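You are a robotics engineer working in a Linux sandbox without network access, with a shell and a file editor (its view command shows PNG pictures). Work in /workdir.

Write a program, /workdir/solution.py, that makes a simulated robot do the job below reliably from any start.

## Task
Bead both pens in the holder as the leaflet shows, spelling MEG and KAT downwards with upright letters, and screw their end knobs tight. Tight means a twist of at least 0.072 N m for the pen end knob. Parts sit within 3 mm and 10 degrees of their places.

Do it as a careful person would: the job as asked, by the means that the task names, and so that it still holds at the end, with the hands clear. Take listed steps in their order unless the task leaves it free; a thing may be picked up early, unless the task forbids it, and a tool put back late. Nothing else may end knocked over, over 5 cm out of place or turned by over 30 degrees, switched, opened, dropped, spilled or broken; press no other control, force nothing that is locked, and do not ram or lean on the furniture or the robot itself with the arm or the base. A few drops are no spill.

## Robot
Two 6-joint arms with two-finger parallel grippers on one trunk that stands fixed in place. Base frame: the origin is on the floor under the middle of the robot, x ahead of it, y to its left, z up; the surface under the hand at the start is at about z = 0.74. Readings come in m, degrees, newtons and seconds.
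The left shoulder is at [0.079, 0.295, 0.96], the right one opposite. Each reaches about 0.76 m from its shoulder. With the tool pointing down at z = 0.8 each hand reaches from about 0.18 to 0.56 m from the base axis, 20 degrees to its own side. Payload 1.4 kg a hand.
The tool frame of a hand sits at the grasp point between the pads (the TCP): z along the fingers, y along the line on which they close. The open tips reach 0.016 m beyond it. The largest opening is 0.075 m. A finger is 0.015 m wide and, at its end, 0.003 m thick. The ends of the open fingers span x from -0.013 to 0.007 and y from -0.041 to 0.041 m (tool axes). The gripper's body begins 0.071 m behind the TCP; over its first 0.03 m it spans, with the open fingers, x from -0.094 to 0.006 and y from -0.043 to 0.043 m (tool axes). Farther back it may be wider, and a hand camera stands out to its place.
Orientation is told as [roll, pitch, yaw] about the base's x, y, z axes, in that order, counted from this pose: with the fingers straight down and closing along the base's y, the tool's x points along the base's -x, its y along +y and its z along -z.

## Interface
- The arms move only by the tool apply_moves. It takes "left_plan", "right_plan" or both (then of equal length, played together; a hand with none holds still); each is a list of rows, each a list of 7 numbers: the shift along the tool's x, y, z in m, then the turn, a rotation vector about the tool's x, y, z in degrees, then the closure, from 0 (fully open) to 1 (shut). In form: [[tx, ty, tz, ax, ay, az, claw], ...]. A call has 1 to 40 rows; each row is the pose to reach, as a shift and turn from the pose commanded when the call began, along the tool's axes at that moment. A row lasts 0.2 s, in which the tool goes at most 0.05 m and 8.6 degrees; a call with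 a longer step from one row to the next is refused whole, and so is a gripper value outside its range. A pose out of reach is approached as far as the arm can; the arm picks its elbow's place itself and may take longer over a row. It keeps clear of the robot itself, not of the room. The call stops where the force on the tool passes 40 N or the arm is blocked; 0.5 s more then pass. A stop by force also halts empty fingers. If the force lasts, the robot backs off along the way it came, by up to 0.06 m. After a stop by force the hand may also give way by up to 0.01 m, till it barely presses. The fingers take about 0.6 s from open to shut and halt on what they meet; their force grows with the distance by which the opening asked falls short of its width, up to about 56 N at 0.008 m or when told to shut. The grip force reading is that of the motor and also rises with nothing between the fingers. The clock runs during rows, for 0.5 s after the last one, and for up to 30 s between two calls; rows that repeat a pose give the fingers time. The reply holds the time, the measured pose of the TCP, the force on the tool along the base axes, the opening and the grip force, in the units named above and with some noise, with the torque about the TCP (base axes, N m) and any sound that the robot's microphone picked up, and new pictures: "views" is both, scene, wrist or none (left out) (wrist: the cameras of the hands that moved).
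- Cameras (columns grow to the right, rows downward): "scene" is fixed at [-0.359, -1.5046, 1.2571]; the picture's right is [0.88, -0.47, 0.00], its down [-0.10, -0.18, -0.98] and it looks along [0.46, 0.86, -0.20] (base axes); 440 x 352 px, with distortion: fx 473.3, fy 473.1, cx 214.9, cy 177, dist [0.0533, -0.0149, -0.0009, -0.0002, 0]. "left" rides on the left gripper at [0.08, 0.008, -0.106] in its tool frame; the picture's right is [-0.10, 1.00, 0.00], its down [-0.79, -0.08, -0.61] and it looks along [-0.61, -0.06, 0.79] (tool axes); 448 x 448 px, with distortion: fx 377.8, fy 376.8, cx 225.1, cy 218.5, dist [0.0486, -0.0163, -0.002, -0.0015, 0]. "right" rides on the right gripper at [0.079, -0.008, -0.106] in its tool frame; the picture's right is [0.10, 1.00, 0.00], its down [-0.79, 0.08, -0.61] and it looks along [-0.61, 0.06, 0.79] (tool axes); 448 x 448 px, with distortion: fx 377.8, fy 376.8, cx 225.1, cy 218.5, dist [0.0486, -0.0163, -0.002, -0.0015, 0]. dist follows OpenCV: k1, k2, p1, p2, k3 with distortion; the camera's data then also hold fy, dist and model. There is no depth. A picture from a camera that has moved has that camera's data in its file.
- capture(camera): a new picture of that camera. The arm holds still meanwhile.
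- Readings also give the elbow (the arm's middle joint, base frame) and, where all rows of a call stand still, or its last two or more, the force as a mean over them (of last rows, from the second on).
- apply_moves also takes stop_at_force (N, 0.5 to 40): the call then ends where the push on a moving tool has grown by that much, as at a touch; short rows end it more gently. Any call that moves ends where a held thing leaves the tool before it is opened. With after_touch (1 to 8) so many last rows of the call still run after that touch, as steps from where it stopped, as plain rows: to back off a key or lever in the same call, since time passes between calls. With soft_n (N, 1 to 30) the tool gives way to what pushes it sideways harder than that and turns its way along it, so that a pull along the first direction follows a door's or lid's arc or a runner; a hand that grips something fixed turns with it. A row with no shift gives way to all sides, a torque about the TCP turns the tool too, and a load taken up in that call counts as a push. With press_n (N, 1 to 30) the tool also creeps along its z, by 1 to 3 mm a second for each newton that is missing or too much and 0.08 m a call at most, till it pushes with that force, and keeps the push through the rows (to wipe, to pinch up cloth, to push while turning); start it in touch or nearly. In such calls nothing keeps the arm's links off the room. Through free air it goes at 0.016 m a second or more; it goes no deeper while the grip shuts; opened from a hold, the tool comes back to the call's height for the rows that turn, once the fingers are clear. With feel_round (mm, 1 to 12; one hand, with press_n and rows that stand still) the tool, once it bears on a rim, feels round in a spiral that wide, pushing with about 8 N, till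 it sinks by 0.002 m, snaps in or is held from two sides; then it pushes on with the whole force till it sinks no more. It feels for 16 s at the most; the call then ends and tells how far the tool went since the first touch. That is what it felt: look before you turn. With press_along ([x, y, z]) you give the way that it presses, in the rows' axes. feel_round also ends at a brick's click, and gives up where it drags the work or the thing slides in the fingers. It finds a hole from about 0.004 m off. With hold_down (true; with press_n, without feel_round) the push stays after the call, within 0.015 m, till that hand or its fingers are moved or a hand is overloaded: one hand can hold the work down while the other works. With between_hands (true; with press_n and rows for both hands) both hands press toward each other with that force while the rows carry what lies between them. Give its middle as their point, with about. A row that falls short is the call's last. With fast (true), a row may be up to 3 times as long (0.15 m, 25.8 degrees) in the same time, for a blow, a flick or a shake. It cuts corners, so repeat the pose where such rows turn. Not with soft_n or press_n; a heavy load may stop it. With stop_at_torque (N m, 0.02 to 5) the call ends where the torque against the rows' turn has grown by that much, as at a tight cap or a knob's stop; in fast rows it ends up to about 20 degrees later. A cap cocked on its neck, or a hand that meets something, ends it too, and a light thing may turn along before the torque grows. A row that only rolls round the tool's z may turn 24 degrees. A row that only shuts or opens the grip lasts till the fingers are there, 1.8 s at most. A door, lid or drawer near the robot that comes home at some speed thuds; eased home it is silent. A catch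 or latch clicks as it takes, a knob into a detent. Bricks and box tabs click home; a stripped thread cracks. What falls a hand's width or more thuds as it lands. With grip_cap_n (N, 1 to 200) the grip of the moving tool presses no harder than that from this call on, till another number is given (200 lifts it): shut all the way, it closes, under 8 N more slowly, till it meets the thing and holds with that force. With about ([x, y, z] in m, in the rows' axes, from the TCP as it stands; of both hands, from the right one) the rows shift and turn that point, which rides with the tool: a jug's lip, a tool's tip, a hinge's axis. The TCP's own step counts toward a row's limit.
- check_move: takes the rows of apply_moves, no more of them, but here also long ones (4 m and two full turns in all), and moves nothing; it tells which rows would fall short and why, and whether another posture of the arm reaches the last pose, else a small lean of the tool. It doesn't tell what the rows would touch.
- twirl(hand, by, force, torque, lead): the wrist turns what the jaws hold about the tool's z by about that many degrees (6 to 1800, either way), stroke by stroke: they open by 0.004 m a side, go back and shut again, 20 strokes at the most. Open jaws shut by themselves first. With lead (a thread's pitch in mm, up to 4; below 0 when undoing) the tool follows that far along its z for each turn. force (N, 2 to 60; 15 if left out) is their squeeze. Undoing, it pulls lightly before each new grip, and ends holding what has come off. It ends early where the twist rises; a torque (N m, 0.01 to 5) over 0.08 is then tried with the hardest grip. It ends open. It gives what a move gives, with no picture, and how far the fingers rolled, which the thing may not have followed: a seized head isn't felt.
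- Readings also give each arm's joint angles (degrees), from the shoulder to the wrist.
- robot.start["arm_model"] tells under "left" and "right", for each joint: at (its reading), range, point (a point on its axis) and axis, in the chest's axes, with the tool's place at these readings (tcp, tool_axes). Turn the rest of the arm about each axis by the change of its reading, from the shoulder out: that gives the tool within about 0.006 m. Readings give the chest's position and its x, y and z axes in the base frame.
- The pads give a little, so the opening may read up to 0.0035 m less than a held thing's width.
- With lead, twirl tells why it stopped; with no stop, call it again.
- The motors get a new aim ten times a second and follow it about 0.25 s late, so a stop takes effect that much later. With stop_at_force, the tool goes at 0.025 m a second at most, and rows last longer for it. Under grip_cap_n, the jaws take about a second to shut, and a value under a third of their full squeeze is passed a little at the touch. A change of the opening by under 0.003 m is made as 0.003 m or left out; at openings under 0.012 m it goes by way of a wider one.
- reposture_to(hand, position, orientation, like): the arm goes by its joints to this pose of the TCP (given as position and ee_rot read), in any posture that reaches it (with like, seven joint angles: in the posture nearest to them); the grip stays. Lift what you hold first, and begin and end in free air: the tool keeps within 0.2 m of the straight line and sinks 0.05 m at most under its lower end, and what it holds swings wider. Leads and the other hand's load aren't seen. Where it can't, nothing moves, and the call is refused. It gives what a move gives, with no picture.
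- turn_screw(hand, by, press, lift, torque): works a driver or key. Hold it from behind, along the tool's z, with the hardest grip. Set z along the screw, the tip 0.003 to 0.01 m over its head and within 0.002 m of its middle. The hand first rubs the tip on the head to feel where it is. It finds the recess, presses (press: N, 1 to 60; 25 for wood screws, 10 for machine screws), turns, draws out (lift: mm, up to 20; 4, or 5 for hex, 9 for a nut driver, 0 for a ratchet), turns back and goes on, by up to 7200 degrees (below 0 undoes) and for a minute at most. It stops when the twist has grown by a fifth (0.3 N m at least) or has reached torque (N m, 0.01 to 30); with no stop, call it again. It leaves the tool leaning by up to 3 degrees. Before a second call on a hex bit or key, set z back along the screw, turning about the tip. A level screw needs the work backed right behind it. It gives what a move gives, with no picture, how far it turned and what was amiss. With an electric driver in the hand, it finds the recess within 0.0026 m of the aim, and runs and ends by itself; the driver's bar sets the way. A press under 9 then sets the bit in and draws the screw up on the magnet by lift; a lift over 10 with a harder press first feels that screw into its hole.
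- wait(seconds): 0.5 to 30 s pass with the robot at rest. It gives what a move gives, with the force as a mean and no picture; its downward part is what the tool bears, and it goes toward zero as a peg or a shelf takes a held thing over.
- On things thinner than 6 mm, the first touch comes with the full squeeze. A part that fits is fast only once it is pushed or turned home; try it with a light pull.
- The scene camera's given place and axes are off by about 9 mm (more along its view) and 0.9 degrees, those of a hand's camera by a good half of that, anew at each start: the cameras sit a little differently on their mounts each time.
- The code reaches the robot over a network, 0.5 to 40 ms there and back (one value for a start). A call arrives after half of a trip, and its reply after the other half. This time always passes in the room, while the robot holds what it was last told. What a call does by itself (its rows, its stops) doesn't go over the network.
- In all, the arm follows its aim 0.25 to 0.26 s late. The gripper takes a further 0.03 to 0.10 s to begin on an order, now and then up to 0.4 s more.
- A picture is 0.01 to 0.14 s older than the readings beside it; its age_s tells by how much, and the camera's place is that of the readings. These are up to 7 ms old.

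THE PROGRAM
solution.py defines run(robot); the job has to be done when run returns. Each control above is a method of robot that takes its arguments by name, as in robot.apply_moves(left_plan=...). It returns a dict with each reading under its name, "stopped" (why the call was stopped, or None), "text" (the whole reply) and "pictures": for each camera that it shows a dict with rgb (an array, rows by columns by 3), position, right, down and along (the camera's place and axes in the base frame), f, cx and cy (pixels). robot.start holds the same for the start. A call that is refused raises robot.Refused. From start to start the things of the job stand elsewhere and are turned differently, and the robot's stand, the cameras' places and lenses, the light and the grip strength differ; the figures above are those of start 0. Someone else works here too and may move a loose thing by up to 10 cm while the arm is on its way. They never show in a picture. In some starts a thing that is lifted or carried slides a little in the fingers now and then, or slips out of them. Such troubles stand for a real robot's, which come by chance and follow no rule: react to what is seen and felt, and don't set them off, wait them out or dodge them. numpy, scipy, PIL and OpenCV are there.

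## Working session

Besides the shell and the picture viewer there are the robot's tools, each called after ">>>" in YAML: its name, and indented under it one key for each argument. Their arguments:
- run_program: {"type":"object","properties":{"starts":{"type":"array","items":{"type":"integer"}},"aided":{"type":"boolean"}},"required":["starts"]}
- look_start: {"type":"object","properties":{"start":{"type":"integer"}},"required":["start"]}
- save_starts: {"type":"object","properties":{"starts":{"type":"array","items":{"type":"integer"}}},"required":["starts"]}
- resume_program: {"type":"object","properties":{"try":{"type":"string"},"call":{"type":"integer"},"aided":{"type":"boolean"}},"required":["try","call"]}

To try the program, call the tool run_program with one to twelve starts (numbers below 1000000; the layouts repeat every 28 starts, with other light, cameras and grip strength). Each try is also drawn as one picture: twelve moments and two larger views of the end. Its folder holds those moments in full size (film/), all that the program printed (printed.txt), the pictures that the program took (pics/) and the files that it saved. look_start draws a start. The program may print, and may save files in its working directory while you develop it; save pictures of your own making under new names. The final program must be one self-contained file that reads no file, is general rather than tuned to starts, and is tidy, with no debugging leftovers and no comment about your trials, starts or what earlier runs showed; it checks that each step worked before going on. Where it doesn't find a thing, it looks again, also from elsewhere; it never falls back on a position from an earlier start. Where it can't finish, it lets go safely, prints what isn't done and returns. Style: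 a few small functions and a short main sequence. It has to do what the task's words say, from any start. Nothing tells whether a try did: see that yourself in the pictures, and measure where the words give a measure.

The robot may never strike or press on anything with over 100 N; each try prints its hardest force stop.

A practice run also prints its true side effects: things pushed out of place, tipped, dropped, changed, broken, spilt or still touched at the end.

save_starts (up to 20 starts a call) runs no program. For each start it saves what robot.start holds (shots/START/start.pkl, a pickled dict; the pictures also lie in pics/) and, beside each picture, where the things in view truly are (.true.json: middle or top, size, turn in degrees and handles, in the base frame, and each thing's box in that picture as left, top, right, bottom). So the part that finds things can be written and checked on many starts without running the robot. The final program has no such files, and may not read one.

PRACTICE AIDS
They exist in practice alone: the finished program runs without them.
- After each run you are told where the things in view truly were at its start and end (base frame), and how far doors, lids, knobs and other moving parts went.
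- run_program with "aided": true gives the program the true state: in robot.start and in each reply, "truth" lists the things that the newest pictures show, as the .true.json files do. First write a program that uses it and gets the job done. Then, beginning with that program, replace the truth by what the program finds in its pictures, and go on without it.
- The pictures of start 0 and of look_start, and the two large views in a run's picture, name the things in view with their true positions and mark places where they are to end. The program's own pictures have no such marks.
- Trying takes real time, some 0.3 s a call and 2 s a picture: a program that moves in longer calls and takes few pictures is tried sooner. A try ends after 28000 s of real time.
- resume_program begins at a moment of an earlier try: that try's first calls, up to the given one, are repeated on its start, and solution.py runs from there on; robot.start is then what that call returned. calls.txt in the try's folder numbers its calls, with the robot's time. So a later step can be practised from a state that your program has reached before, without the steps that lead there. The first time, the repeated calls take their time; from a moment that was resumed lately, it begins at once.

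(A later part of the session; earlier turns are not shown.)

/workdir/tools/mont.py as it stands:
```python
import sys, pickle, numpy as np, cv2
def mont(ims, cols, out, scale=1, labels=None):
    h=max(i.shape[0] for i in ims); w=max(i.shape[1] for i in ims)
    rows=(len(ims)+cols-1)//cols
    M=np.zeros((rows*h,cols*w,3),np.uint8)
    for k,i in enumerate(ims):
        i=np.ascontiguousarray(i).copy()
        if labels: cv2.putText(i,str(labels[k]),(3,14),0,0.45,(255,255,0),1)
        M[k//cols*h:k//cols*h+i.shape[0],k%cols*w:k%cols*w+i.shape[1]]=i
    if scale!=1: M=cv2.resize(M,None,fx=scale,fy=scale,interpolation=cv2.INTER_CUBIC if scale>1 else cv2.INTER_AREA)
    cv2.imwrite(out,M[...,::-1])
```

View /workdir/tmp/st0.png

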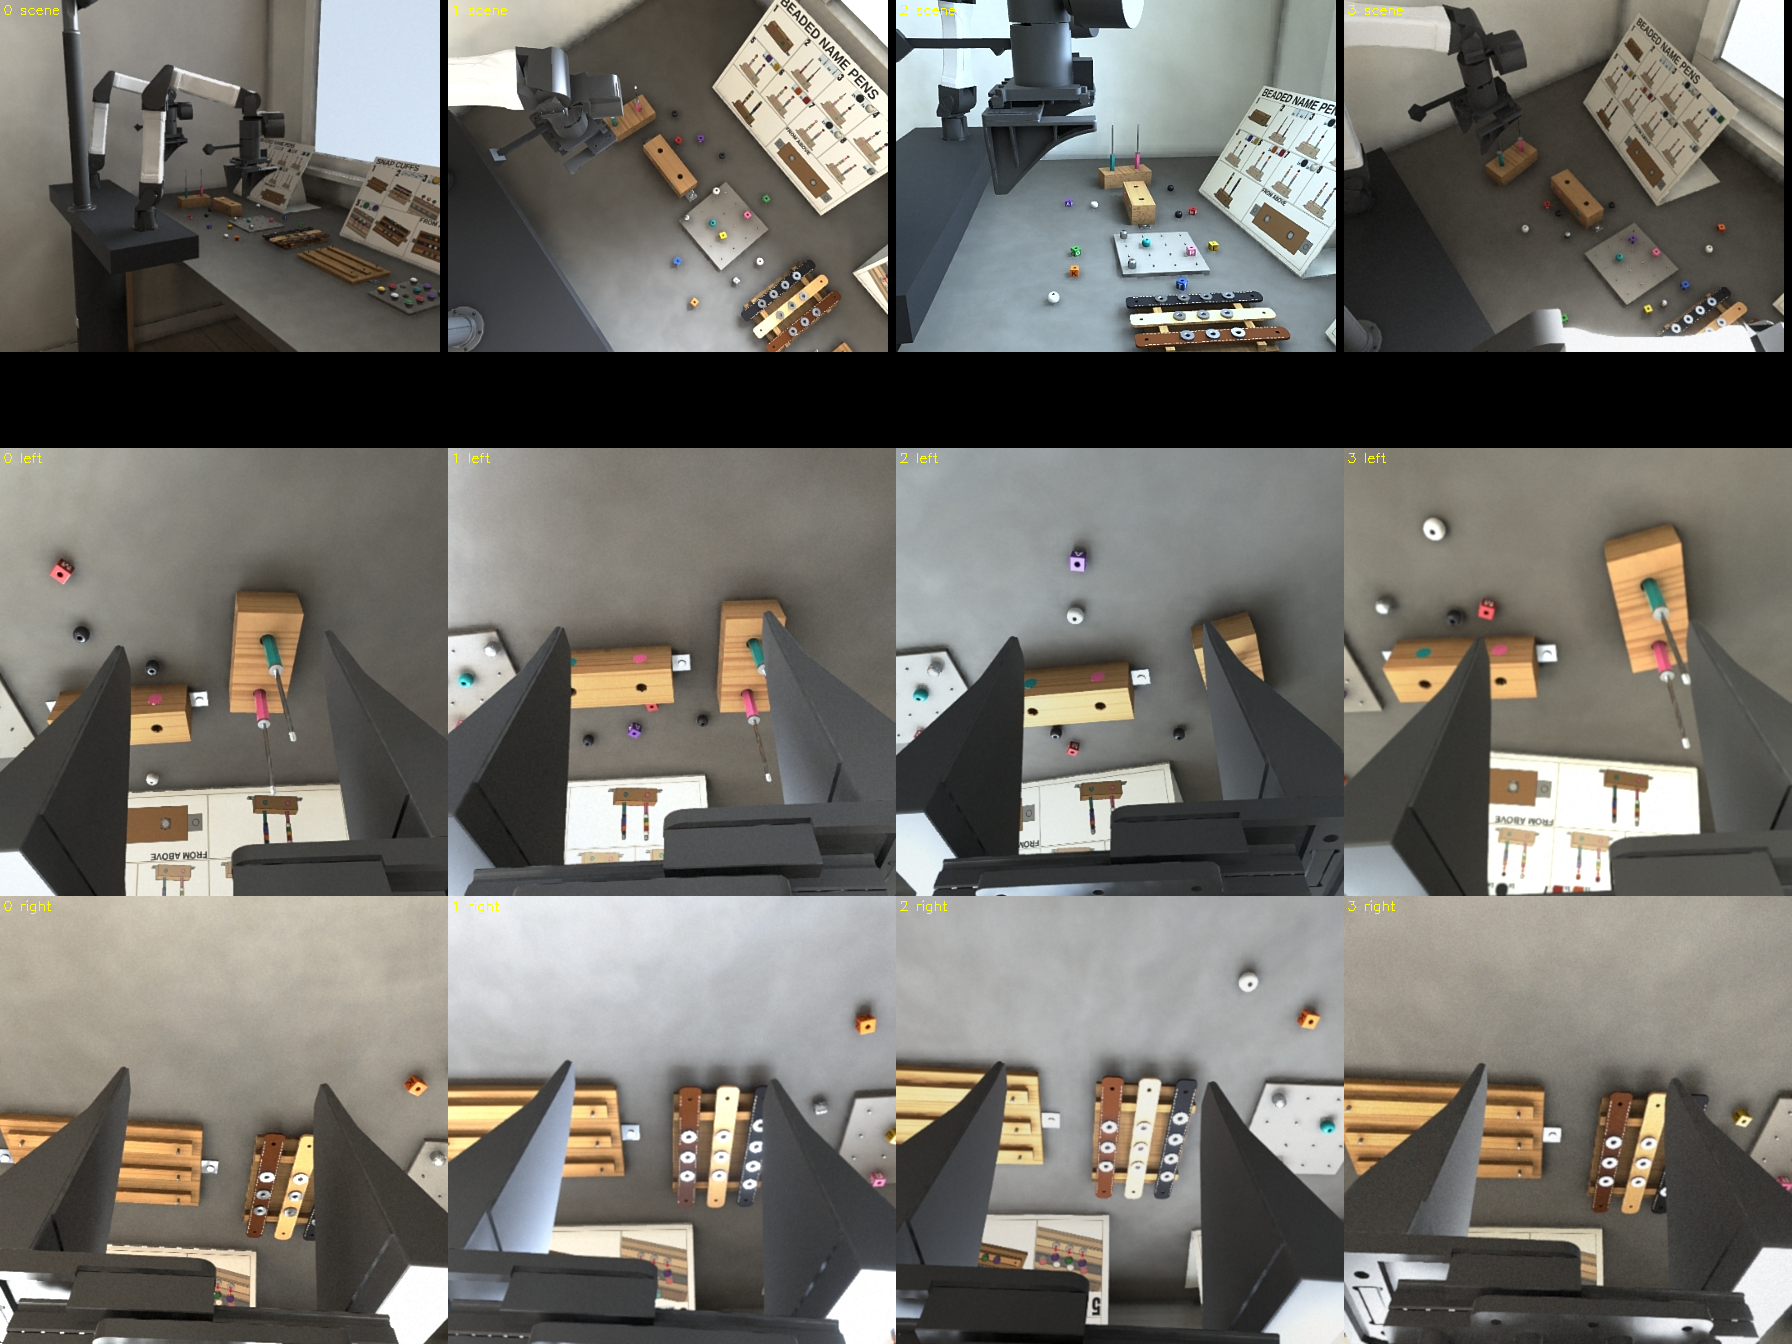

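View /workdir/tmp/st4.png

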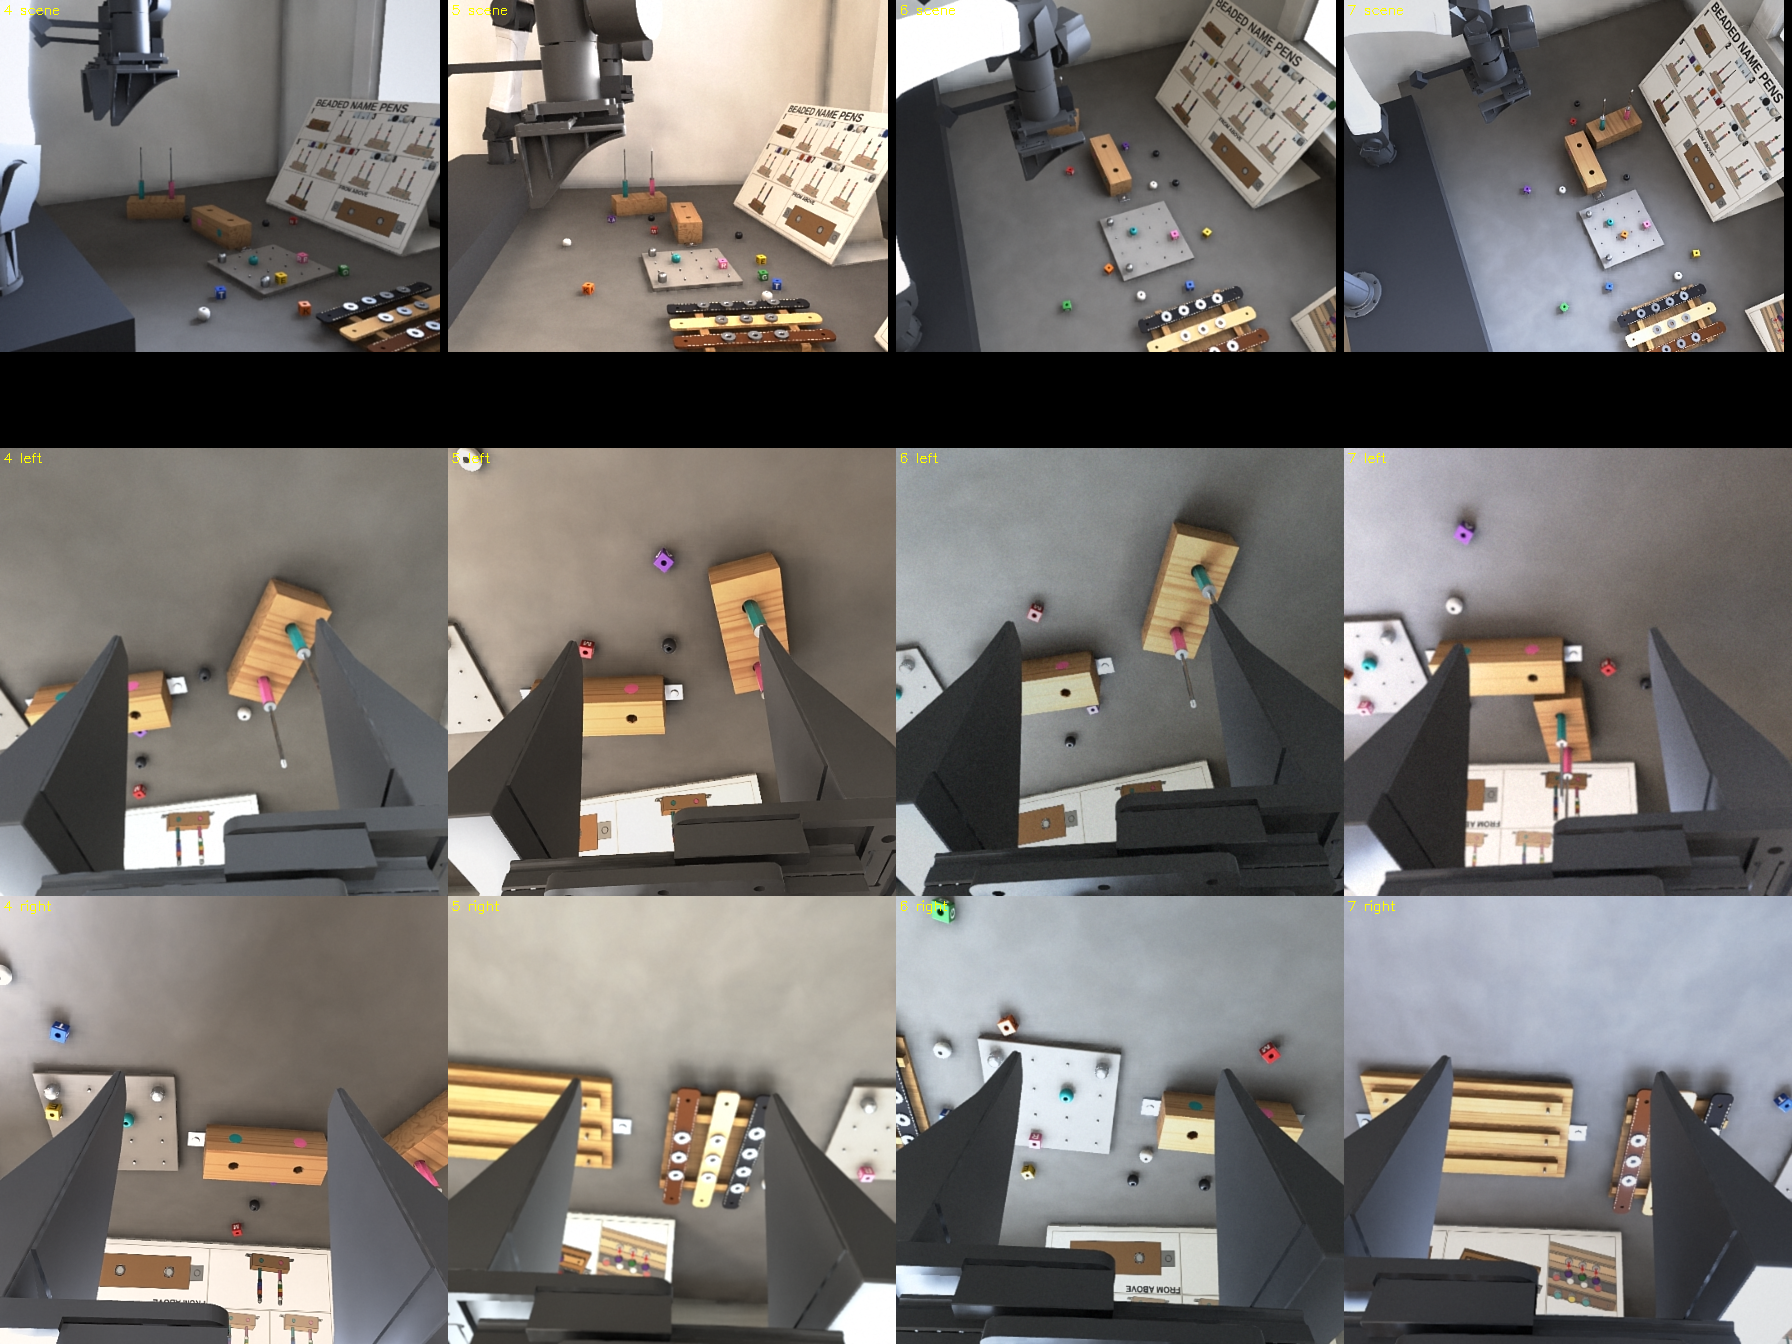

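```bash
cd /workdir; python3 - <<'E'
import sys; sys.path.insert(0,'tools')
from mont import *
import json
S=[pickle.load(open(f'shots/{i}/start.pkl','rb')) for i in range(28)]
ims=[S[i]['pictures']['scene']['rgb'] for i in range(8,28)]
mont(ims,5,'tmp/sc.png',labels=list(range(8,28)),scale=0.9)
names={}
for i in range(28):
    T=json.load(open(f'shots/{i}/pics/000_scene.true.json'))['things']
    for t in T:
        names.setdefault(t['name'],[]).append((i,t['centre'],t['yaw'],t['tilt'],t['size']))
for n,v in names.items():
    c=np.array([a[1] for a in v])
    print(n,len(v),c.min(0),c.max(0),v[0][4],'tilted:',[(a[0],a[3]) for a in v if a[3]>3])
for i in range(28):
    T=json.load(open(f'shots/{i}/pics/000_scene.true.json'))['things']
    far=[(t['name'][:8],t['centre'][:2]) for t in T if ('bead' in t['name'] or 'pen' in t['name']) and min(np.hypot(t['centre'][0]-0.06,t['centre'][1]-s*0.3) for s in(1,-1))>0.62]
    print(i,far)
E
```

```text
pink pen 27 [0.269 0.157 0.823] [0.649 0.578 0.823] [0.011, 0.013, 0.155] tilted: []
white round bead 56 [ 0.253 -0.32   0.747] [0.758 0.267 0.756] [0.017, 0.017, 0.014] tilted: []
yellow letter bead 27 [ 0.272 -0.301  0.747] [0.655 0.173 0.755] [0.014, 0.014, 0.014] tilted: [(19, 90)]
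red letter bead 28 [ 0.368 -0.247  0.747] [0.689 0.288 0.747] [0.014, 0.014, 0.014] tilted: []
teal pen 28 [0.239 0.18  0.823] [0.58  0.516 0.823] [0.011, 0.013, 0.155] tilted: []
black round bead 56 [ 0.321 -0.138  0.747] [0.676 0.346 0.755] [0.017, 0.017, 0.014] tilted: []
purple letter bead 28 [ 0.333 -0.11   0.747] [0.665 0.397 0.755] [0.014, 0.014, 0.014] tilted: []
orange letter bead 28 [ 0.31  -0.329  0.747] [0.778 0.126 0.755] [0.014, 0.014, 0.014] tilted: [(26, 90)]
pen end knob 55 [ 0.34  -0.262  0.747] [0.645 0.216 0.756] [0.014, 0.014, 0.016] tilted: [(1, 90)]
pen rack 23 [0.255 0.168 0.76 ] [0.558 0.546 0.76 ] [0.06, 0.13, 0.04] tilted: []
brown leather cuff 22 [ 0.53  -0.462  0.759] [ 0.58  -0.312  0.759] [0.204, 0.024, 0.007] tilted: []
beige leather cuff 4 [ 0.53  -0.37   0.759] [ 0.58  -0.27   0.759] [0.204, 0.024, 0.007] tilted: []
cuff rest 2 [ 0.53  -0.32   0.748] [ 0.58  -0.32   0.748] [0.12, 0.17, 0.016] tilted: []
black leather cuff 2 [ 0.53  -0.328  0.759] [ 0.58  -0.278  0.759] [0.204, 0.024, 0.007] tilted: []
green letter bead 27 [ 0.297 -0.309  0.747] [0.713 0.071 0.755] [0.014, 0.014, 0.014] tilted: [(4, 90)]
blue letter bead 27 [ 0.31  -0.332  0.747] [0.665 0.199 0.755] [0.014, 0.014, 0.014] tilted: []
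teal round bead 6 [ 0.47  -0.186  0.755] [0.524 0.216 0.755] [0.017, 0.017, 0.014] tilted: []
bead peg board 2 [ 0.51  -0.205  0.746] [ 0.543 -0.139  0.746] [0.152, 0.152, 0.012] tilted: []
0 [('white ro', [0.706, 0.102])]
1 [('black ro', [0.629, -0.002])]
2 [('red lett', [0.626, 0.023])]
3 [('white ro', [0.68, -0.181]), ('orange l', [0.746, -0.157])]
4 [('red lett', [0.689, -0.008]), ('black ro', [0.627, 0.01])]
5 [('black ro', [0.612, -0.004])]
6 [('black ro', [0.627, 0.008])]
7 []
8 [('blue let', [0.665, -0.131])]
9 []
10 [('white ro', [0.715, -0.117]), ('orange l', [0.778, -0.179]), ('pen end ', [0.645, -0.004])]
11 [('white ro', [0.758, -0.045]), ('black ro', [0.676, 0.027]), ('black ro', [0.63, -0.004])]
12 []
13 [('blue let', [0.661, -0.139])]
14 [('red lett', [0.642, 0.052])]
15 [('white ro', [0.635, -0.02]), ('blue let', [0.648, -0.096])]
16 [('green le', [0.617, -0.024]), ('yellow l', [0.632, -0.058])]
17 [('black ro', [0.663, 0.102])]
18 [('black ro', [0.658, -0.035])]
19 []
20 []
21 []
22 []
23 [('black ro', [0.674, 0.038]), ('orange l', [0.692, -0.227])]
24 [('white ro', [0.65, 0.054]), ('orange l', [0.743, -0.158])]
25 [('green le', [0.713, -0.106]), ('orange l', [0.653, -0.025])]
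26 []
27 [('purple l', [0.627, -0.027])]
```

View /workdir/tmp/sc.png

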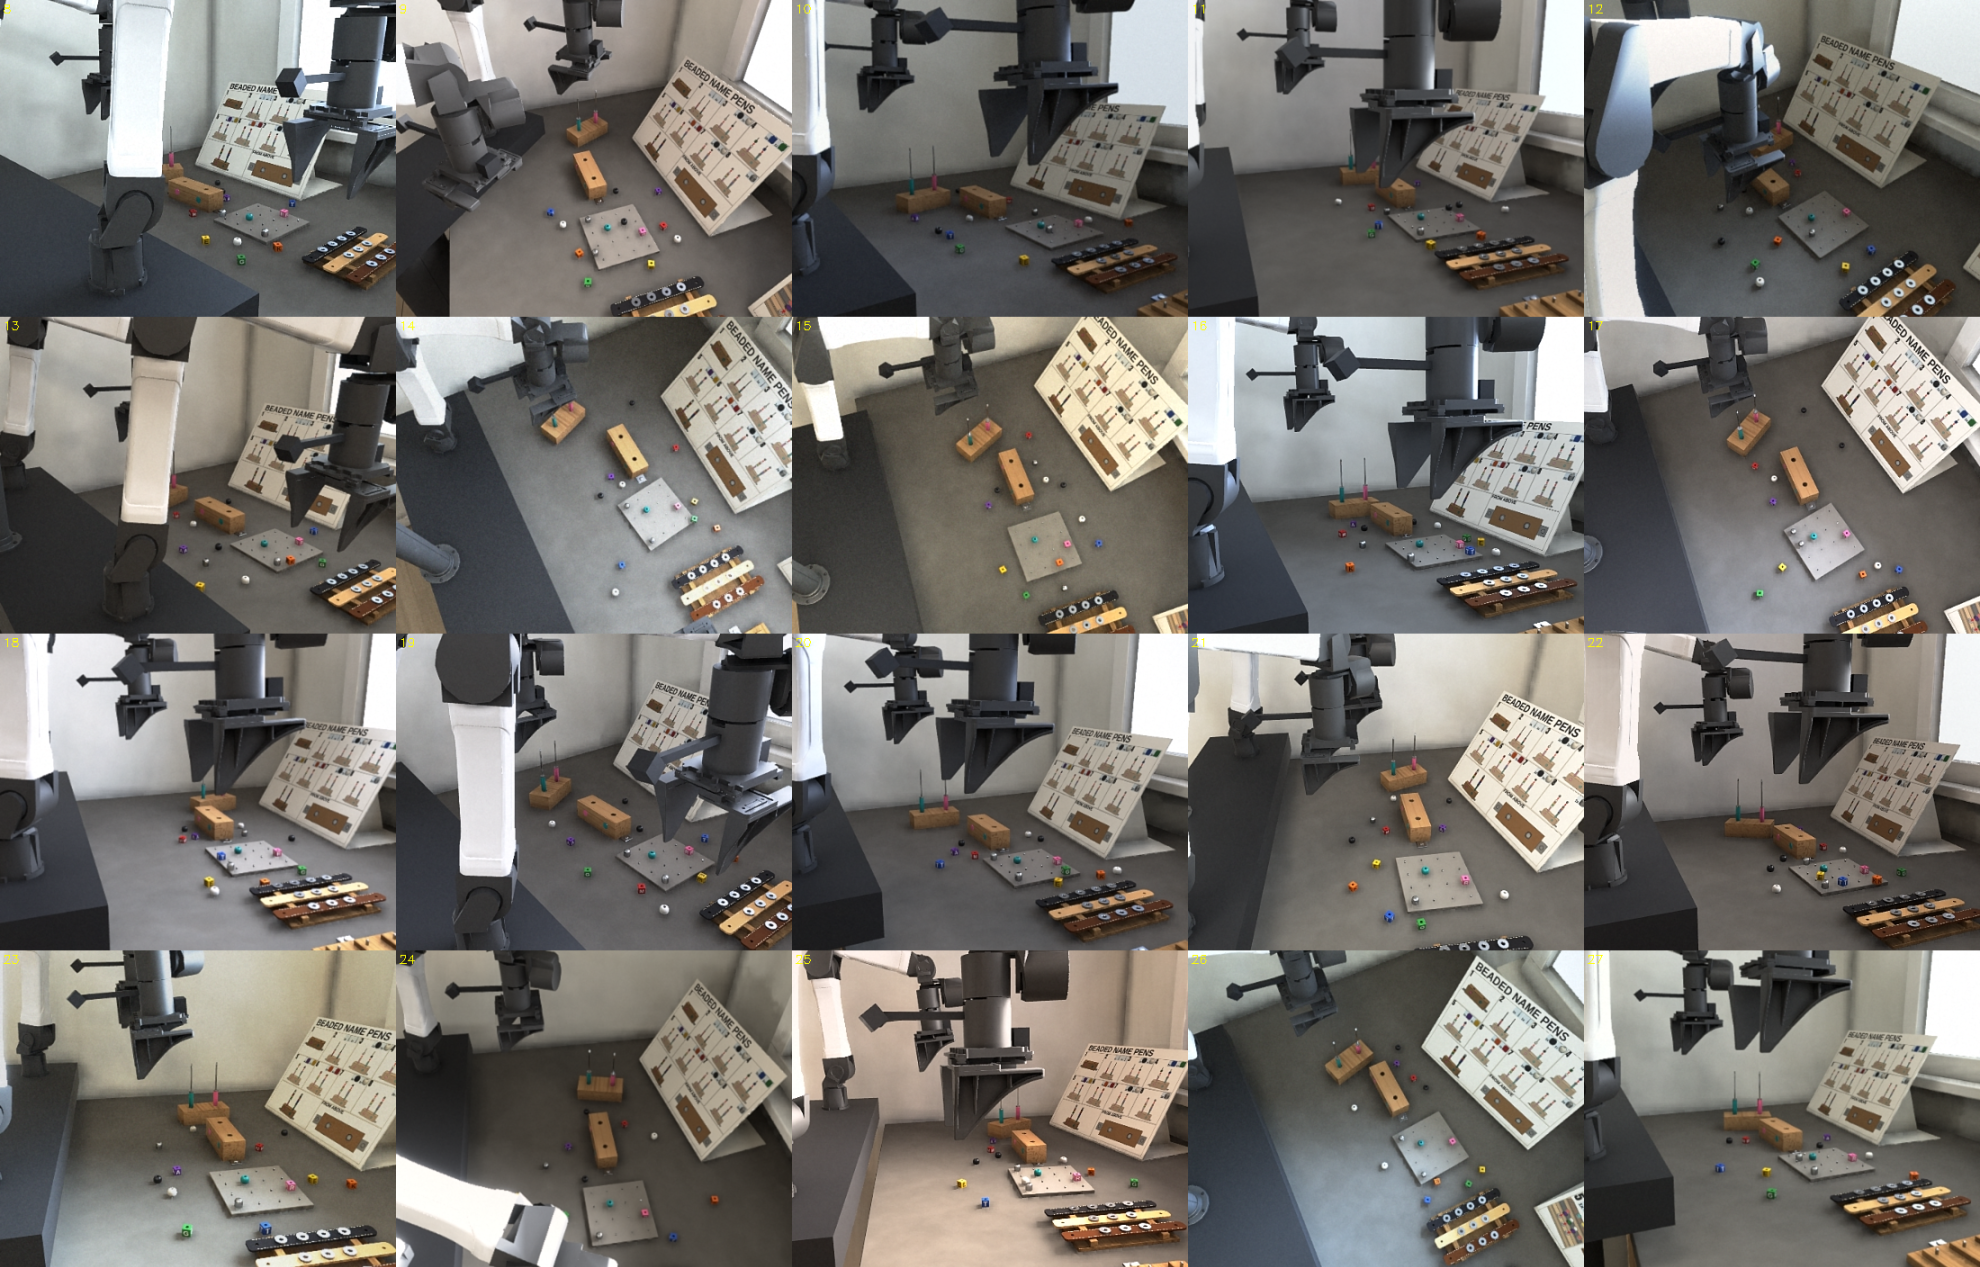

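```bash
cd /workdir; cat > tools/kin.py <<'E'
import numpy as np
from scipy.spatial.transform import Rotation as Rot
R0=np.diag([-1.,1.,-1.])
def rot(v): return Rot.from_rotvec(v).as_matrix()
def rpy(r,p,y): return Rot.from_euler('xyz',[r,p,y],degrees=True).as_matrix()@R0
IDX=[0,1,3,4,5,6]
class Kin:
    def __init__(s,start,hand):
        m=start['arm_model'][hand]
        s.at=np.array(m['at'])[IDX]; s.rng=np.array(m['range'])[IDX]
        c=np.array(start['chest position'])
        s.pt=np.array(m['point'])[IDX]+c; s.ax=np.array(m['axis'])[IDX]
        s.ax/=np.linalg.norm(s.ax,axis=1)[:,None]
        s.tcp=np.array(m['tcp'])+c
        s.R=Rot.from_matrix(np.array(m['tool_axes']).T).as_matrix()
    def fk(s,q,jac=False):
        R=np.eye(3);t=np.zeros(3);P=[];A=[]
        for i in range(6):
            P.append(R@s.pt[i]+t);A.append(R@s.ax[i])
            Ri=rot(s.ax[i]*np.radians(q[i]-s.at[i]))
            t=t+R@(s.pt[i]-Ri@s.pt[i]);R=R@Ri
        p=R@s.tcp+t
        if not jac: return p,R@s.R
        P=np.array(P);A=np.array(A)
        return p,R@s.R,np.vstack([np.cross(A,p-P).T,A.T]),P
    def ik(s,p,R,q0,n=60):
        q=np.array(q0,float)
        for _ in range(n):
            pp,RR,J,_=s.fk(q,True)
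            e=np.r_[p-pp,0.2*Rot.from_matrix(R@RR.T).as_rotvec()]
            if np.abs(e).max()<1e-5: break
            J=J*np.array([1,1,1,.2,.2,.2])[:,None]
            d=J.T@np.linalg.solve(J@J.T+1e-4*np.eye(6),e)
            d*=min(1,0.3/np.abs(d).max())
            q=np.clip(q+np.degrees(d),s.rng[:,0],s.rng[:,1])
        return q,np.linalg.norm(e)
E
python3 - <<'E'
import sys,pickle; sys.path.insert(0,'tools')
from kin import *
np.set_printoptions(precision=4,suppress=True)
S=[pickle.load(open(f'shots/{i}/start.pkl','rb')) for i in range(28)]
for h in ['left','right']:
    K=Kin(S[0],h)
    for i in [1,5,9,12]:
        q=np.array(S[i][h+'_joint angles'])[IDX]
        p,R=K.fk(q)
        print(h,p-S[i][h+'_position'],np.degrees(Rot.from_matrix(R@rpy(*S[i][h+'_ee_rot']).T).as_rotvec()))
    p,R,J,P=K.fk([0,0,90,90,90,0],True); print(p,R,P,J[3:].T)
K=Kin(S[0],'left')
for z in [0.755,0.80,0.85,0.92,0.96,1.0]:
  for tilt in [0,10,20,30,45,60,90]:
    ok=[];q=K.at
    for r in np.arange(0.15,0.8,0.01):
        q,e=K.ik(np.array([0.06+r,0.3,z]),rpy(0,-tilt,0),q)
        if e<1e-3: ok.append(r)
    print(z,tilt,(round(min(ok),2),round(max(ok),2)) if ok else None,end=' | ')
  print()
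for i in [0,1,2]:
  for h in ['left','right']:
    P=S[i]['pictures'][h]; R=rpy(*S[i][h+'_ee_rot']); 
    print(R.T@(P['position']-S[i][h+'_position']),R.T@P['right'],R.T@P['along'],P['f'],P['cx'],P['cy'],P['dist'])
E
```

```text
left [0.0001 0.0003 0.0002] [ 0.0215 -0.0713  0.1025]
left [0.0001 0.0001 0.0004] [-0.0647 -0.1318  0.0023]
left [0.     0.0002 0.0001] [-0.0645 -0.0568  0.103 ]
left [ 0.0002  0.0002 -0.0001] [ 0.0126 -0.0156  0.0025]
[0.281  0.3002 1.0437] [[-1.     -0.      0.    ]
 [-0.      1.     -0.0001]
 [-0.     -0.0001 -1.    ]] [[0.06   0.3001 0.9191]
 [0.08   0.3001 0.96  ]
 [0.08   0.3001 1.224 ]
 [0.325  0.3001 1.2841]
 [0.3645 0.3001 1.21  ]
 [0.325  0.3001 1.1748]] [[ 0.      0.     -1.    ]
 [ 0.      1.      0.    ]
 [ 0.      1.     -0.    ]
 [ 0.      1.     -0.    ]
 [ 1.     -0.      0.0001]
 [-0.      0.0001  1.    ]]
right [-0.0001  0.0002 -0.0004] [ 0.0482  0.0112 -0.    ]
right [0.     0.0004 0.    ] [ 0.0481 -0.0038  0.1001]
right [ 0.     -0.0002 -0.0001] [-0.0745 -0.0476  0.0012]
right [-0.0002  0.0004 -0.0003] [-0.0403 -0.0195  0.0012]
[ 0.2809 -0.2999  1.0437] [[-1.     -0.      0.0001]
 [-0.      1.     -0.0001]
 [-0.0001 -0.0001 -1.    ]] [[ 0.06   -0.2999  0.9191]
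 [ 0.08   -0.2999  0.96  ]
 [ 0.08   -0.2999  1.224 ]
 [ 0.325  -0.2999  1.284 ]
 [ 0.3645 -0.2999  1.21  ]
 [ 0.3249 -0.2999  1.1747]] [[ 0.      0.      1.    ]
 [ 0.      1.      0.    ]
 [ 0.      1.     -0.    ]
 [ 0.      1.     -0.    ]
 [-1.      0.     -0.0001]
 [ 0.0001 -0.0001 -1.    ]]
0.755 0 (np.float64(0.15), np.float64(0.49)) | 0.755 10 (np.float64(0.15), np.float64(0.53)) | 0.755 20 (np.float64(0.15), np.float64(0.57)) | 0.755 30 (np.float64(0.19), np.float64(0.61)) | 0.755 45 (np.float64(0.25), np.float64(0.67)) | 0.755 60 (np.float64(0.32), np.float64(0.72)) | 0.755 90 (np.float64(0.58), np.float64(0.75)) | 
0.8 0 (np.float64(0.15), np.float64(0.48)) | 0.8 10 (np.float64(0.15), np.float64(0.52)) | 0.8 20 (np.float64(0.15), np.float64(0.57)) | 0.8 30 (np.float64(0.15), np.float64(0.61)) | 0.8 45 (np.float64(0.24), np.float64(0.67)) | 0.8 60 (np.float64(0.3), np.float64(0.72)) | 0.8 90 (np.float64(0.56), np.float64(0.76)) | 
0.85 0 (np.float64(0.15), np.float64(0.47)) | 0.85 10 (np.float64(0.15), np.float64(0.51)) | 0.85 20 (np.float64(0.15), np.float64(0.56)) | 0.85 30 (np.float64(0.15), np.float64(0.6)) | 0.85 45 (np.float64(0.15), np.float64(0.66)) | 0.85 60 (np.float64(0.28), np.float64(0.72)) | 0.85 90 (np.float64(0.53), np.float64(0.77)) | 
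0.92 0 (np.float64(0.15), np.float64(0.44)) | 0.92 10 (np.float64(0.15), np.float64(0.49)) | 0.92 20 (np.float64(0.15), np.float64(0.53)) | 0.92 30 (np.float64(0.15), np.float64(0.58)) | 0.92 45 (np.float64(0.15), np.float64(0.65)) | 0.92 60 (np.float64(0.17), np.float64(0.71)) | 0.92 90 None | 
0.96 0 (np.float64(0.15), np.float64(0.4)) | 0.96 10 (np.float64(0.15), np.float64(0.46)) | 0.96 20 (np.float64(0.15), np.float64(0.51)) | 0.96 30 (np.float64(0.15), np.float64(0.56)) | 0.96 45 (np.float64(0.15), np.float64(0.63)) | 0.96 60 (np.float64(0.15), np.float64(0.69)) | 0.96 90 None | 
1.0 0 (np.float64(0.15), np.float64(0.35)) | 1.0 10 (np.float64(0.15), np.float64(0.43)) | 1.0 20 (np.float64(0.15), np.float64(0.49)) | 1.0 30 (np.float64(0.15), np.float64(0.54)) | 1.0 45 (np.float64(0.15), np.float64(0.61)) | 1.0 60 (np.float64(0.15), np.float64(0.68)) | 1.0 90 (np.float64(0.24), np.float64(0.77)) | 
[ 0.081   0.0064 -0.1062] [-0.0962  0.9954 -0.0016] [-0.6099 -0.0576  0.7904] 377.8 225.1 218.5 [ 0.0486 -0.0163 -0.002  -0.0015  0.    ]
[ 0.0789 -0.007  -0.1068] [ 0.0986  0.9952 -0.0006] [-0.609   0.0607  0.7908] 377.8 225.1 218.5 [ 0.0486 -0.0163 -0.002  -0.0015  0.    ]
[ 0.079   0.0087 -0.1059] [-0.0969  0.9953 -0.0017] [-0.6106 -0.0581  0.7898] 377.8 225.1 218.5 [ 0.0486 -0.0163 -0.002  -0.0015  0.    ]
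[ 0.08   -0.0084 -0.1065] [ 0.0979  0.9953 -0.0012] [-0.6099  0.061   0.7902] 377.8 225.1 218.5 [ 0.0486 -0.0163 -0.002  -0.0015  0.    ]
[ 0.0779  0.0066 -0.1059] [-0.0974  0.9952 -0.0002] [-0.61   -0.0595  0.7902] 377.8 225.1 218.5 [ 0.0486 -0.0163 -0.002  -0.0015  0.    ]
[ 0.0802 -0.0073 -0.1068] [0.0971 0.9953 0.0009] [-0.6087  0.0587  0.7912] 377.8 225.1 218.5 [ 0.0486 -0.0163 -0.002  -0.0015  0.    ]
```

```bash
cd /workdir; cat > tools/base.py <<'E'
import numpy as np, pickle
from scipy.spatial.transform import Rotation as Rot
np.set_printoptions(precision=4,suppress=True,linewidth=200)
R0=np.diag([-1.,1.,-1.])
def rot(v): return Rot.from_rotvec(v).as_matrix()
def rpy(r,p,y): return Rot.from_euler('xyz',[r,p,y],degrees=True).as_matrix()@R0
def rv(R): return Rot.from_matrix(R).as_rotvec()
LOG=[]
def keep(tag,r):
    LOG.append((tag,r)); 
def dump():
    pickle.dump(LOG,open('log.pkl','wb'))
class Arm:
    def __init__(s,robot,h):
        s.r=robot;s.h=h;s.last=robot.start
        s.p=np.array(s.last[h+'_position']);s.R=rpy(*s.last[h+'_ee_rot']);s.claw=0
    def pos(s): return np.array(s.last[s.h+'_position'])
    def ori(s): return rpy(*s.last[s.h+'_ee_rot'])
    def go(s,p=None,R=None,claw=None,step=0.04,turn=8,hold=0,tag='',**kw):
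        p=s.p if p is None else np.array(p,float);R=s.R if R is None else R
        if claw is not None: s.claw=claw
        d=s.R.T@(p-s.p);w=np.degrees(rv(s.R.T@R))
        n=int(max(1,np.ceil(np.linalg.norm(d)/step),np.ceil(np.linalg.norm(w)/turn)))
        rows=[[*(d*k/n),*(w*k/n),s.claw] for k in range(1,n+1)]
        rows+=[rows[-1]]*hold
        s.last=s.r.apply_moves(**{s.h+'_plan':[[float(x) for x in r] for r in rows]},**kw)
        s.p,s.R=p,R
        keep((tag,s.h,p.copy(),R.copy()),s.last)
        print(tag,s.h,'t',s.last['t'],'cmd',p,'err',(s.pos()-p)*1000,np.degrees(rv(s.ori()@R.T)),'F',s.last[s.h+'_force'],'w',s.last[s.h+'_grip_width'],s.last[s.h+'_grasp_force'],s.last['stopped'])
        return s.last
E
cat tools/base.py > solution.py; cat >> solution.py <<'E'
def run(robot):
    L=Arm(robot,'left');Rr=Arm(robot,'right')
    L.go([0.35,0.2,1.05],rpy(0,-30,-15),claw=1,views='wrist')
    print(L.last['text'])
    L.go([0.55,0.12,1.05],rpy(0,-45,-10),views='wrist')
    for y in [0.17,0.07,-0.03]:
        for z in [1.0,0.92,0.86]:
            L.go([0.62,y,z+0.03],rpy(0,-45,-5),views='wrist')
    L.go([0.62,0.05,1.05],rpy(0,-45,-5))
    L.go([0.35,0.2,1.05],rpy(0,-30,-15),views='both')
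    dump()
E
```

```text
(no output)
```

>>> run_program:
  starts: [2]
  aided: true

```text
start 2: the program ran to its end; ended at 17 s after 13 calls; force stops 0; side effects: none; picture: runs/004_start2/film.png
truly, at the start (base frame, m): pink pen middle [0.533, 0.247, 0.823], turned -78.0 degrees; white round bead middle [0.407, 0.079, 0.747], turned -3.0 degrees; green letter bead middle [0.358, -0.143, 0.747], turned -148.0 degrees; yellow letter bead middle [0.619, -0.145, 0.747], turned -172.0 degrees; red letter bead middle [0.626, 0.023, 0.747], turned -123.0 degrees; white round bead middle [0.32, -0.287, 0.747], turned -116.0 degrees; teal pen middle [0.465, 0.236, 0.823], turned -78.0 degrees; black round bead middle [0.61, 0.176, 0.747], turned -89.0 degrees; blue letter bead middle [0.526, -0.268, 0.747], turned -130.0 degrees; purple letter bead middle [0.348, 0.097, 0.747], turned -104.0 degrees; orange letter bead middle [0.354, -0.213, 0.747], turned -97.0 degrees; black round bead middle [0.59, 0.008, 0.747], turned -163.0 degrees; pen end knob middle [0.453, -0.098, 0.756], turned 90.0 degrees; pen end knob middle [0.453, -0.212, 0.756], turned 90.0 degrees; pen rack middle [0.499, 0.24, 0.76], turned -78.0 degrees; brown leather cuff middle [0.53, -0.412, 0.759], turned 0.0 degrees
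truly, at the end (base frame, m): pink pen middle [0.533, 0.247, 0.823], turned -78.0 degrees; white round bead middle [0.407, 0.079, 0.747], turned -3.0 degrees; green letter bead middle [0.358, -0.143, 0.747], turned -148.0 degrees; yellow letter bead middle [0.619, -0.145, 0.747], turned -172.0 degrees; red letter bead middle [0.626, 0.023, 0.747], turned -123.0 degrees; white round bead middle [0.32, -0.287, 0.747], turned -116.0 degrees; teal pen middle [0.465, 0.236, 0.823], turned -78.0 degrees; black round bead middle [0.61, 0.176, 0.747], turned -89.0 degrees; blue letter bead middle [0.526, -0.268, 0.747], turned -130.0 degrees; purple letter bead middle [0.348, 0.097, 0.747], turned -104.0 degrees; orange letter bead middle [0.354, -0.213, 0.747], turned -97.0 degrees; black round bead middle [0.59, 0.008, 0.747], turned -163.0 degrees; pen end knob middle [0.453, -0.098, 0.756], turned 90.0 degrees; pen end knob middle [0.453, -0.212, 0.756], turned 90.0 degrees; pen rack middle [0.499, 0.24, 0.76], turned -78.0 degrees; brown leather cuff middle [0.53, -0.412, 0.759], turned 0.0 degrees
 left t 1.5 cmd [0.35 0.2  1.05] err [ 0.5 -0.1  1.4] [0.245  0.2451 0.1995] F [-3.9, -0.1, -4.0] w 0.0 38.5 None
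t: 1.5
left_position: [0.3505, 0.1999, 1.0514]
left_ee_rot: [0.2, -29.7, -14.9]
left_force: [-3.9, -0.1, -4.0]
left_moment: [-0.01, -0.1, 0.07]
left_grip_width: 0.0
left_grasp_force: 38.5
left_joint angles: [19.8, -8.3, 0.0, 98.1, 60.6, 92.6, 4.2]
left_elbow: [0.0431, 0.306, 1.221]
right_position: [0.2799, -0.4341, 1.0069]
right_ee_rot: [-0.7, -0.1, -0.1]
right_force: [-1.1, 0.5, 0.2]
right_moment: [0.0, -0.05, 0.0]
right_grip_width: 0.075
right_grasp_force: 0.1
right_joint angles: [-26.7, 5.1, 0.0, 93.2, 81.4, 90.6, -26.5]
right_elbow: [0.099, -0.3201, 1.2229]
left joints allow a turn about the tool's z of: [130.0, -120.0]
chest position: [0.0001, 0.0001, 0.9601]
chest axes: [[1.0, 0.0, 0.0], [0.0, 1.0, 0.0], [0.0, 0.0, 1.0]]
 left t 3.5 cmd [0.55 0.12 1.05] err [-0.7 -0.6  0.5] [ 0.3145  0.1461 -0.3176] F [-9.0, 3.9, -5.5] w 0.0 38.7 None
 left t 4.6 cmd [0.62 0.17 1.03] err [-2.6 -0.7 -0.9] [0.0174 0.1992 0.    ] F [-4.7, 1.6, -1.3] w 0.0 38.8 None
 left t 5.6 cmd [0.62 0.17 0.95] err [-1.9 -2.   1.5] [-0.0791 -0.0935 -0.0708] F [5.0, -0.7, 1.6] w 0.0 38.5 None
 left t 6.6 cmd [0.62 0.17 0.89] err [-1.2 -0.9  1.6] [-0.0704  0.0061  0.0293] F [3.5, -2.0, 0.9] w 0.0 38.8 None
 left t 8.1 cmd [0.62 0.07 1.03] err [ -4.5  11.5 -21.7] [ 0.5678  1.4534 -0.2813] F [3.7, -1.8, -1.9] w 0.0 38.9 None
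 left t 9.1 cmd [0.62 0.07 0.95] err [ 0.3  9.3 -7.4] [-0.5885 -1.1548 -0.1002] F [-7.0, 2.8, 0.4] w 0.0 38.0 None
 left t 10.1 cmd [0.62 0.07 0.89] err [ -0.8  10.7 -14.6] [-0.0704  0.0062 -0.0707] F [-5.5, 2.3, 1.5] w 0.0 38.3 None
 left t 11.4 cmd [ 0.62 -0.03  1.03] err [ -1.9  51.5 -67. ] [-0.1582 -0.1868 -0.2417] F [-1.4, 0.7, 2.1] w 0.0 38.4 None
 left t 12.3 cmd [ 0.62 -0.03  0.95] err [ -0.5  49.1 -61. ] [-0.7966 -1.1379 -0.2145] F [-8.5, 5.7, 1.1] w 0.0 37.8 None
 left t 13.2 cmd [ 0.62 -0.03  0.89] err [ -2.   49.9 -65.8] [-0.1495 -0.0873 -0.1415] F [1.5, -0.8, 2.4] w 0.0 38.4 None
 left t 14.8 cmd [0.62 0.05 1.05] err [ -3.8  50.  -71.4] [0.0171 0.1993 0.2   ] F [4.9, -1.9, -1.2] w 0.0 38.3 None
 left t 16.9 cmd [0.35 0.2  1.05] err [ -2.3  47.3 -69.8] [-0.1548 -0.5797  0.1   ] F [1.5, -0.3, 0.0] w 0.0 38.4 None
```

```bash
cd /workdir; ls runs/004_start2 runs/004_start2/pics; cat runs/004_start2/calls.txt | cut -c1-300; python3 - <<'E'
import sys,pickle; sys.path.insert(0,'tools')
from mont import *
Lg=pickle.load(open('runs/004_start2/log.pkl','rb'))
ims=[r['pictures']['left']['rgb'][::-1,::-1] for t,r in Lg if 'left' in r.get('pictures',{})]
mont(ims,4,'tmp/a.png',labels=list(range(20)))
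print(Lg[5][1]['text'])
print(Lg[5][1].keys())
print(Lg[5][1]['truth'])
E
```

```text
runs/004_start2:
calls.txt
film
film.png
log.pkl
pics
printed.txt
solution.py

runs/004_start2/pics:
000_left.json
000_left.png
000_right.json
000_right.png
000_scene.json
000_scene.png
001_left.json
001_left.png
002_left.json
002_left.png
003_left.json
003_left.png
004_left.json
004_left.png
006_left.json
006_left.png
007_left.json
007_left.png
008_left.json
008_left.png
009_left.json
009_left.png
010_left.json
010_left.png
012_left.json
012_left.png
013_left.json
013_left.png
015_left.json
015_left.png
015_scene.json
015_scene.png
1 1.5 s apply_moves
2 3.5 s apply_moves
3 4.6 s apply_moves
4 5.6 s apply_moves
5 6.6 s apply_moves
6 8.1 s apply_moves
7 9.1 s apply_moves
8 10.1 s apply_moves
9 11.4 s apply_moves
10 12.3 s apply_moves
11 13.2 s apply_moves
12 14.8 s apply_moves
13 16.9 s apply_moves
t: 8.1
left_position: [0.6155, 0.0815, 1.0083]
left_ee_rot: [0.6, -43.5, -5.7]
left_force: [3.7, -1.8, -1.9]
left_moment: [0.05, 0.07, -0.03]
left_grip_width: 0.0
left_grasp_force: 38.9
left_joint angles: [24.1, 59.4, 0.0, 16.1, 62.7, 103.2, 13.6]
left_elbow: [0.2859, 0.1991, 1.0949]
left hand out of reach, approached as far as the arm can: row 5 (row 5: the arm can't take that pose from this posture; short by 0.019 m and 0.0 degrees)
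right_position: [0.2799, -0.4341, 1.0069]
right_ee_rot: [-0.7, -0.1, -0.1]
right_force: [-0.3, 0.4, -1.0]
right_moment: [0.01, 0.0, -0.01]
right_grip_width: 0.075
right_grasp_force: 0.0
right_joint angles: [-26.7, 5.1, 0.0, 93.1, 81.4, 90.6, -26.5]
right_elbow: [0.099, -0.3201, 1.2229]
left joints allow a turn about the tool's z of: [0.0, -10.0]
chest position: [0.0001, 0.0001, 0.9601]
chest axes: [[1.0, 0.0, -0.0001], [0.0, 1.0, 0.0], [0.0001, 0.0, 1.0]]
dict_keys(['stopped', 'text', 't', 'left_position', 'left_ee_rot', 'left_force', 'left_moment', 'left_grip_width', 'left_grasp_force', 'left_joint angles', 'left_elbow', 'left hand out of reach, approached as far as the arm can', 'right_position', 'right_ee_rot', 'right_force', 'right_moment', 'right_grip_width', 'right_grasp_force', 'right_joint angles', 'right_elbow', "left joints allow a turn about the tool's z of", 'chest position', 'chest axes', 'truth', 'pictures'])
[{'name': 'pink pen', 'centre': [0.533, 0.247, 0.823], 'size': [0.011, 0.013, 0.155], 'yaw': -78.0, 'tilt': 0, 'foot_top_z': [0.746, 0.901]}, {'name': 'white round bead', 'centre': [0.407, 0.079, 0.747], 'size': [0.017, 0.017, 0.014], 'yaw': -3.0, 'tilt': 0, 'foot_top_z': [0.74, 0.754]}, {'name': 'green letter bead', 'centre': [0.358, -0.143, 0.747], 'size': [0.014, 0.014, 0.014], 'yaw': -148.0, 'tilt': 0, 'foot_top_z': [0.74, 0.754]}, {'name': 'yellow letter bead', 'centre': [0.619, -0.145, 0.747], 'size': [0.014, 0.014, 0.014], 'yaw': -172.0, 'tilt': 0, 'foot_top_z': [0.74, 0.754]}, {'name': 'red letter bead', 'centre': [0.626, 0.023, 0.747], 'size': [0.014, 0.014, 0.014], 'yaw': -123.0, 'tilt': 0, 'foot_top_z': [0.74, 0.754]}, {'name': 'white round bead', 'centre': [0.32, -0.287, 0.747], 'size': [0.017, 0.017, 0.014], 'yaw': -116.0, 'tilt': 0, 'foot_top_z':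 [0.74, 0.754]}, {'name': 'teal pen', 'centre': [0.465, 0.236, 0.823], 'size': [0.011, 0.013, 0.155], 'yaw': -78.0, 'tilt': 2, 'foot_top_z': [0.746, 0.901]}, {'name': 'black round bead', 'centre': [0.61, 0.176, 0.747], 'size': [0.017, 0.017, 0.014], 'yaw': -89.0, 'tilt': 0, 'foot_top_z': [0.74, 0.754]}, {'name': 'blue letter bead', 'centre': [0.526, -0.268, 0.747], 'size': [0.014, 0.014, 0.014], 'yaw': -130.0, 'tilt': 0, 'foot_top_z': [0.74, 0.754]}, {'name': 'purple letter bead', 'centre': [0.348, 0.097, 0.747], 'size': [0.014, 0.014, 0.014], 'yaw': -104.0, 'tilt': 0, 'foot_top_z': [0.74, 0.754]}, {'name': 'orange letter bead', 'centre': [0.354, -0.213, 0.747], 'size': [0.014, 0.014, 0.014], 'yaw': -97.0, 'tilt': 0, 'foot_top_z': [0.74, 0.754]}, {'name': 'black round bead', 'centre': [0.59, 0.008, 0.747], 'size': [0.017, 0.017, 0.014], 'yaw': -163.0, 'tilt': 0, 'foot_top_z': [0.74, 0.754]}, {'name': 'pen end knob', 'centre': [0.453, -0.098, 0.756], 'size': [0.014, 0.014, 0.016], 'yaw': 90.0, 'tilt': 0, 'foot_top_z': [0.748, 0.763]}, {'name': 'pen end knob', 'centre': [0.453, -0.212, 0.756], 'size': [0.014, 0.014, 0.016], 'yaw': 90.0, 'tilt': 0, 'foot_top_z': [0.748, 0.763]}, {'name': 'pen leaflet', 'centre': [0.8, -0.039, 0.873], 'size': [0.42, 0.193, 0.265], 'yaw': -83.0, 'tilt': 0, 'foot_top_z': [0.74, 1.005]}, {'name': 'pen rack', 'centre': [0.499, 0.24, 0.76], 'size': [0.06, 0.13, 0.04], 'yaw': -78.0, 'tilt': 0, 'foot_top_z': [0.74, 0.78]}]
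```

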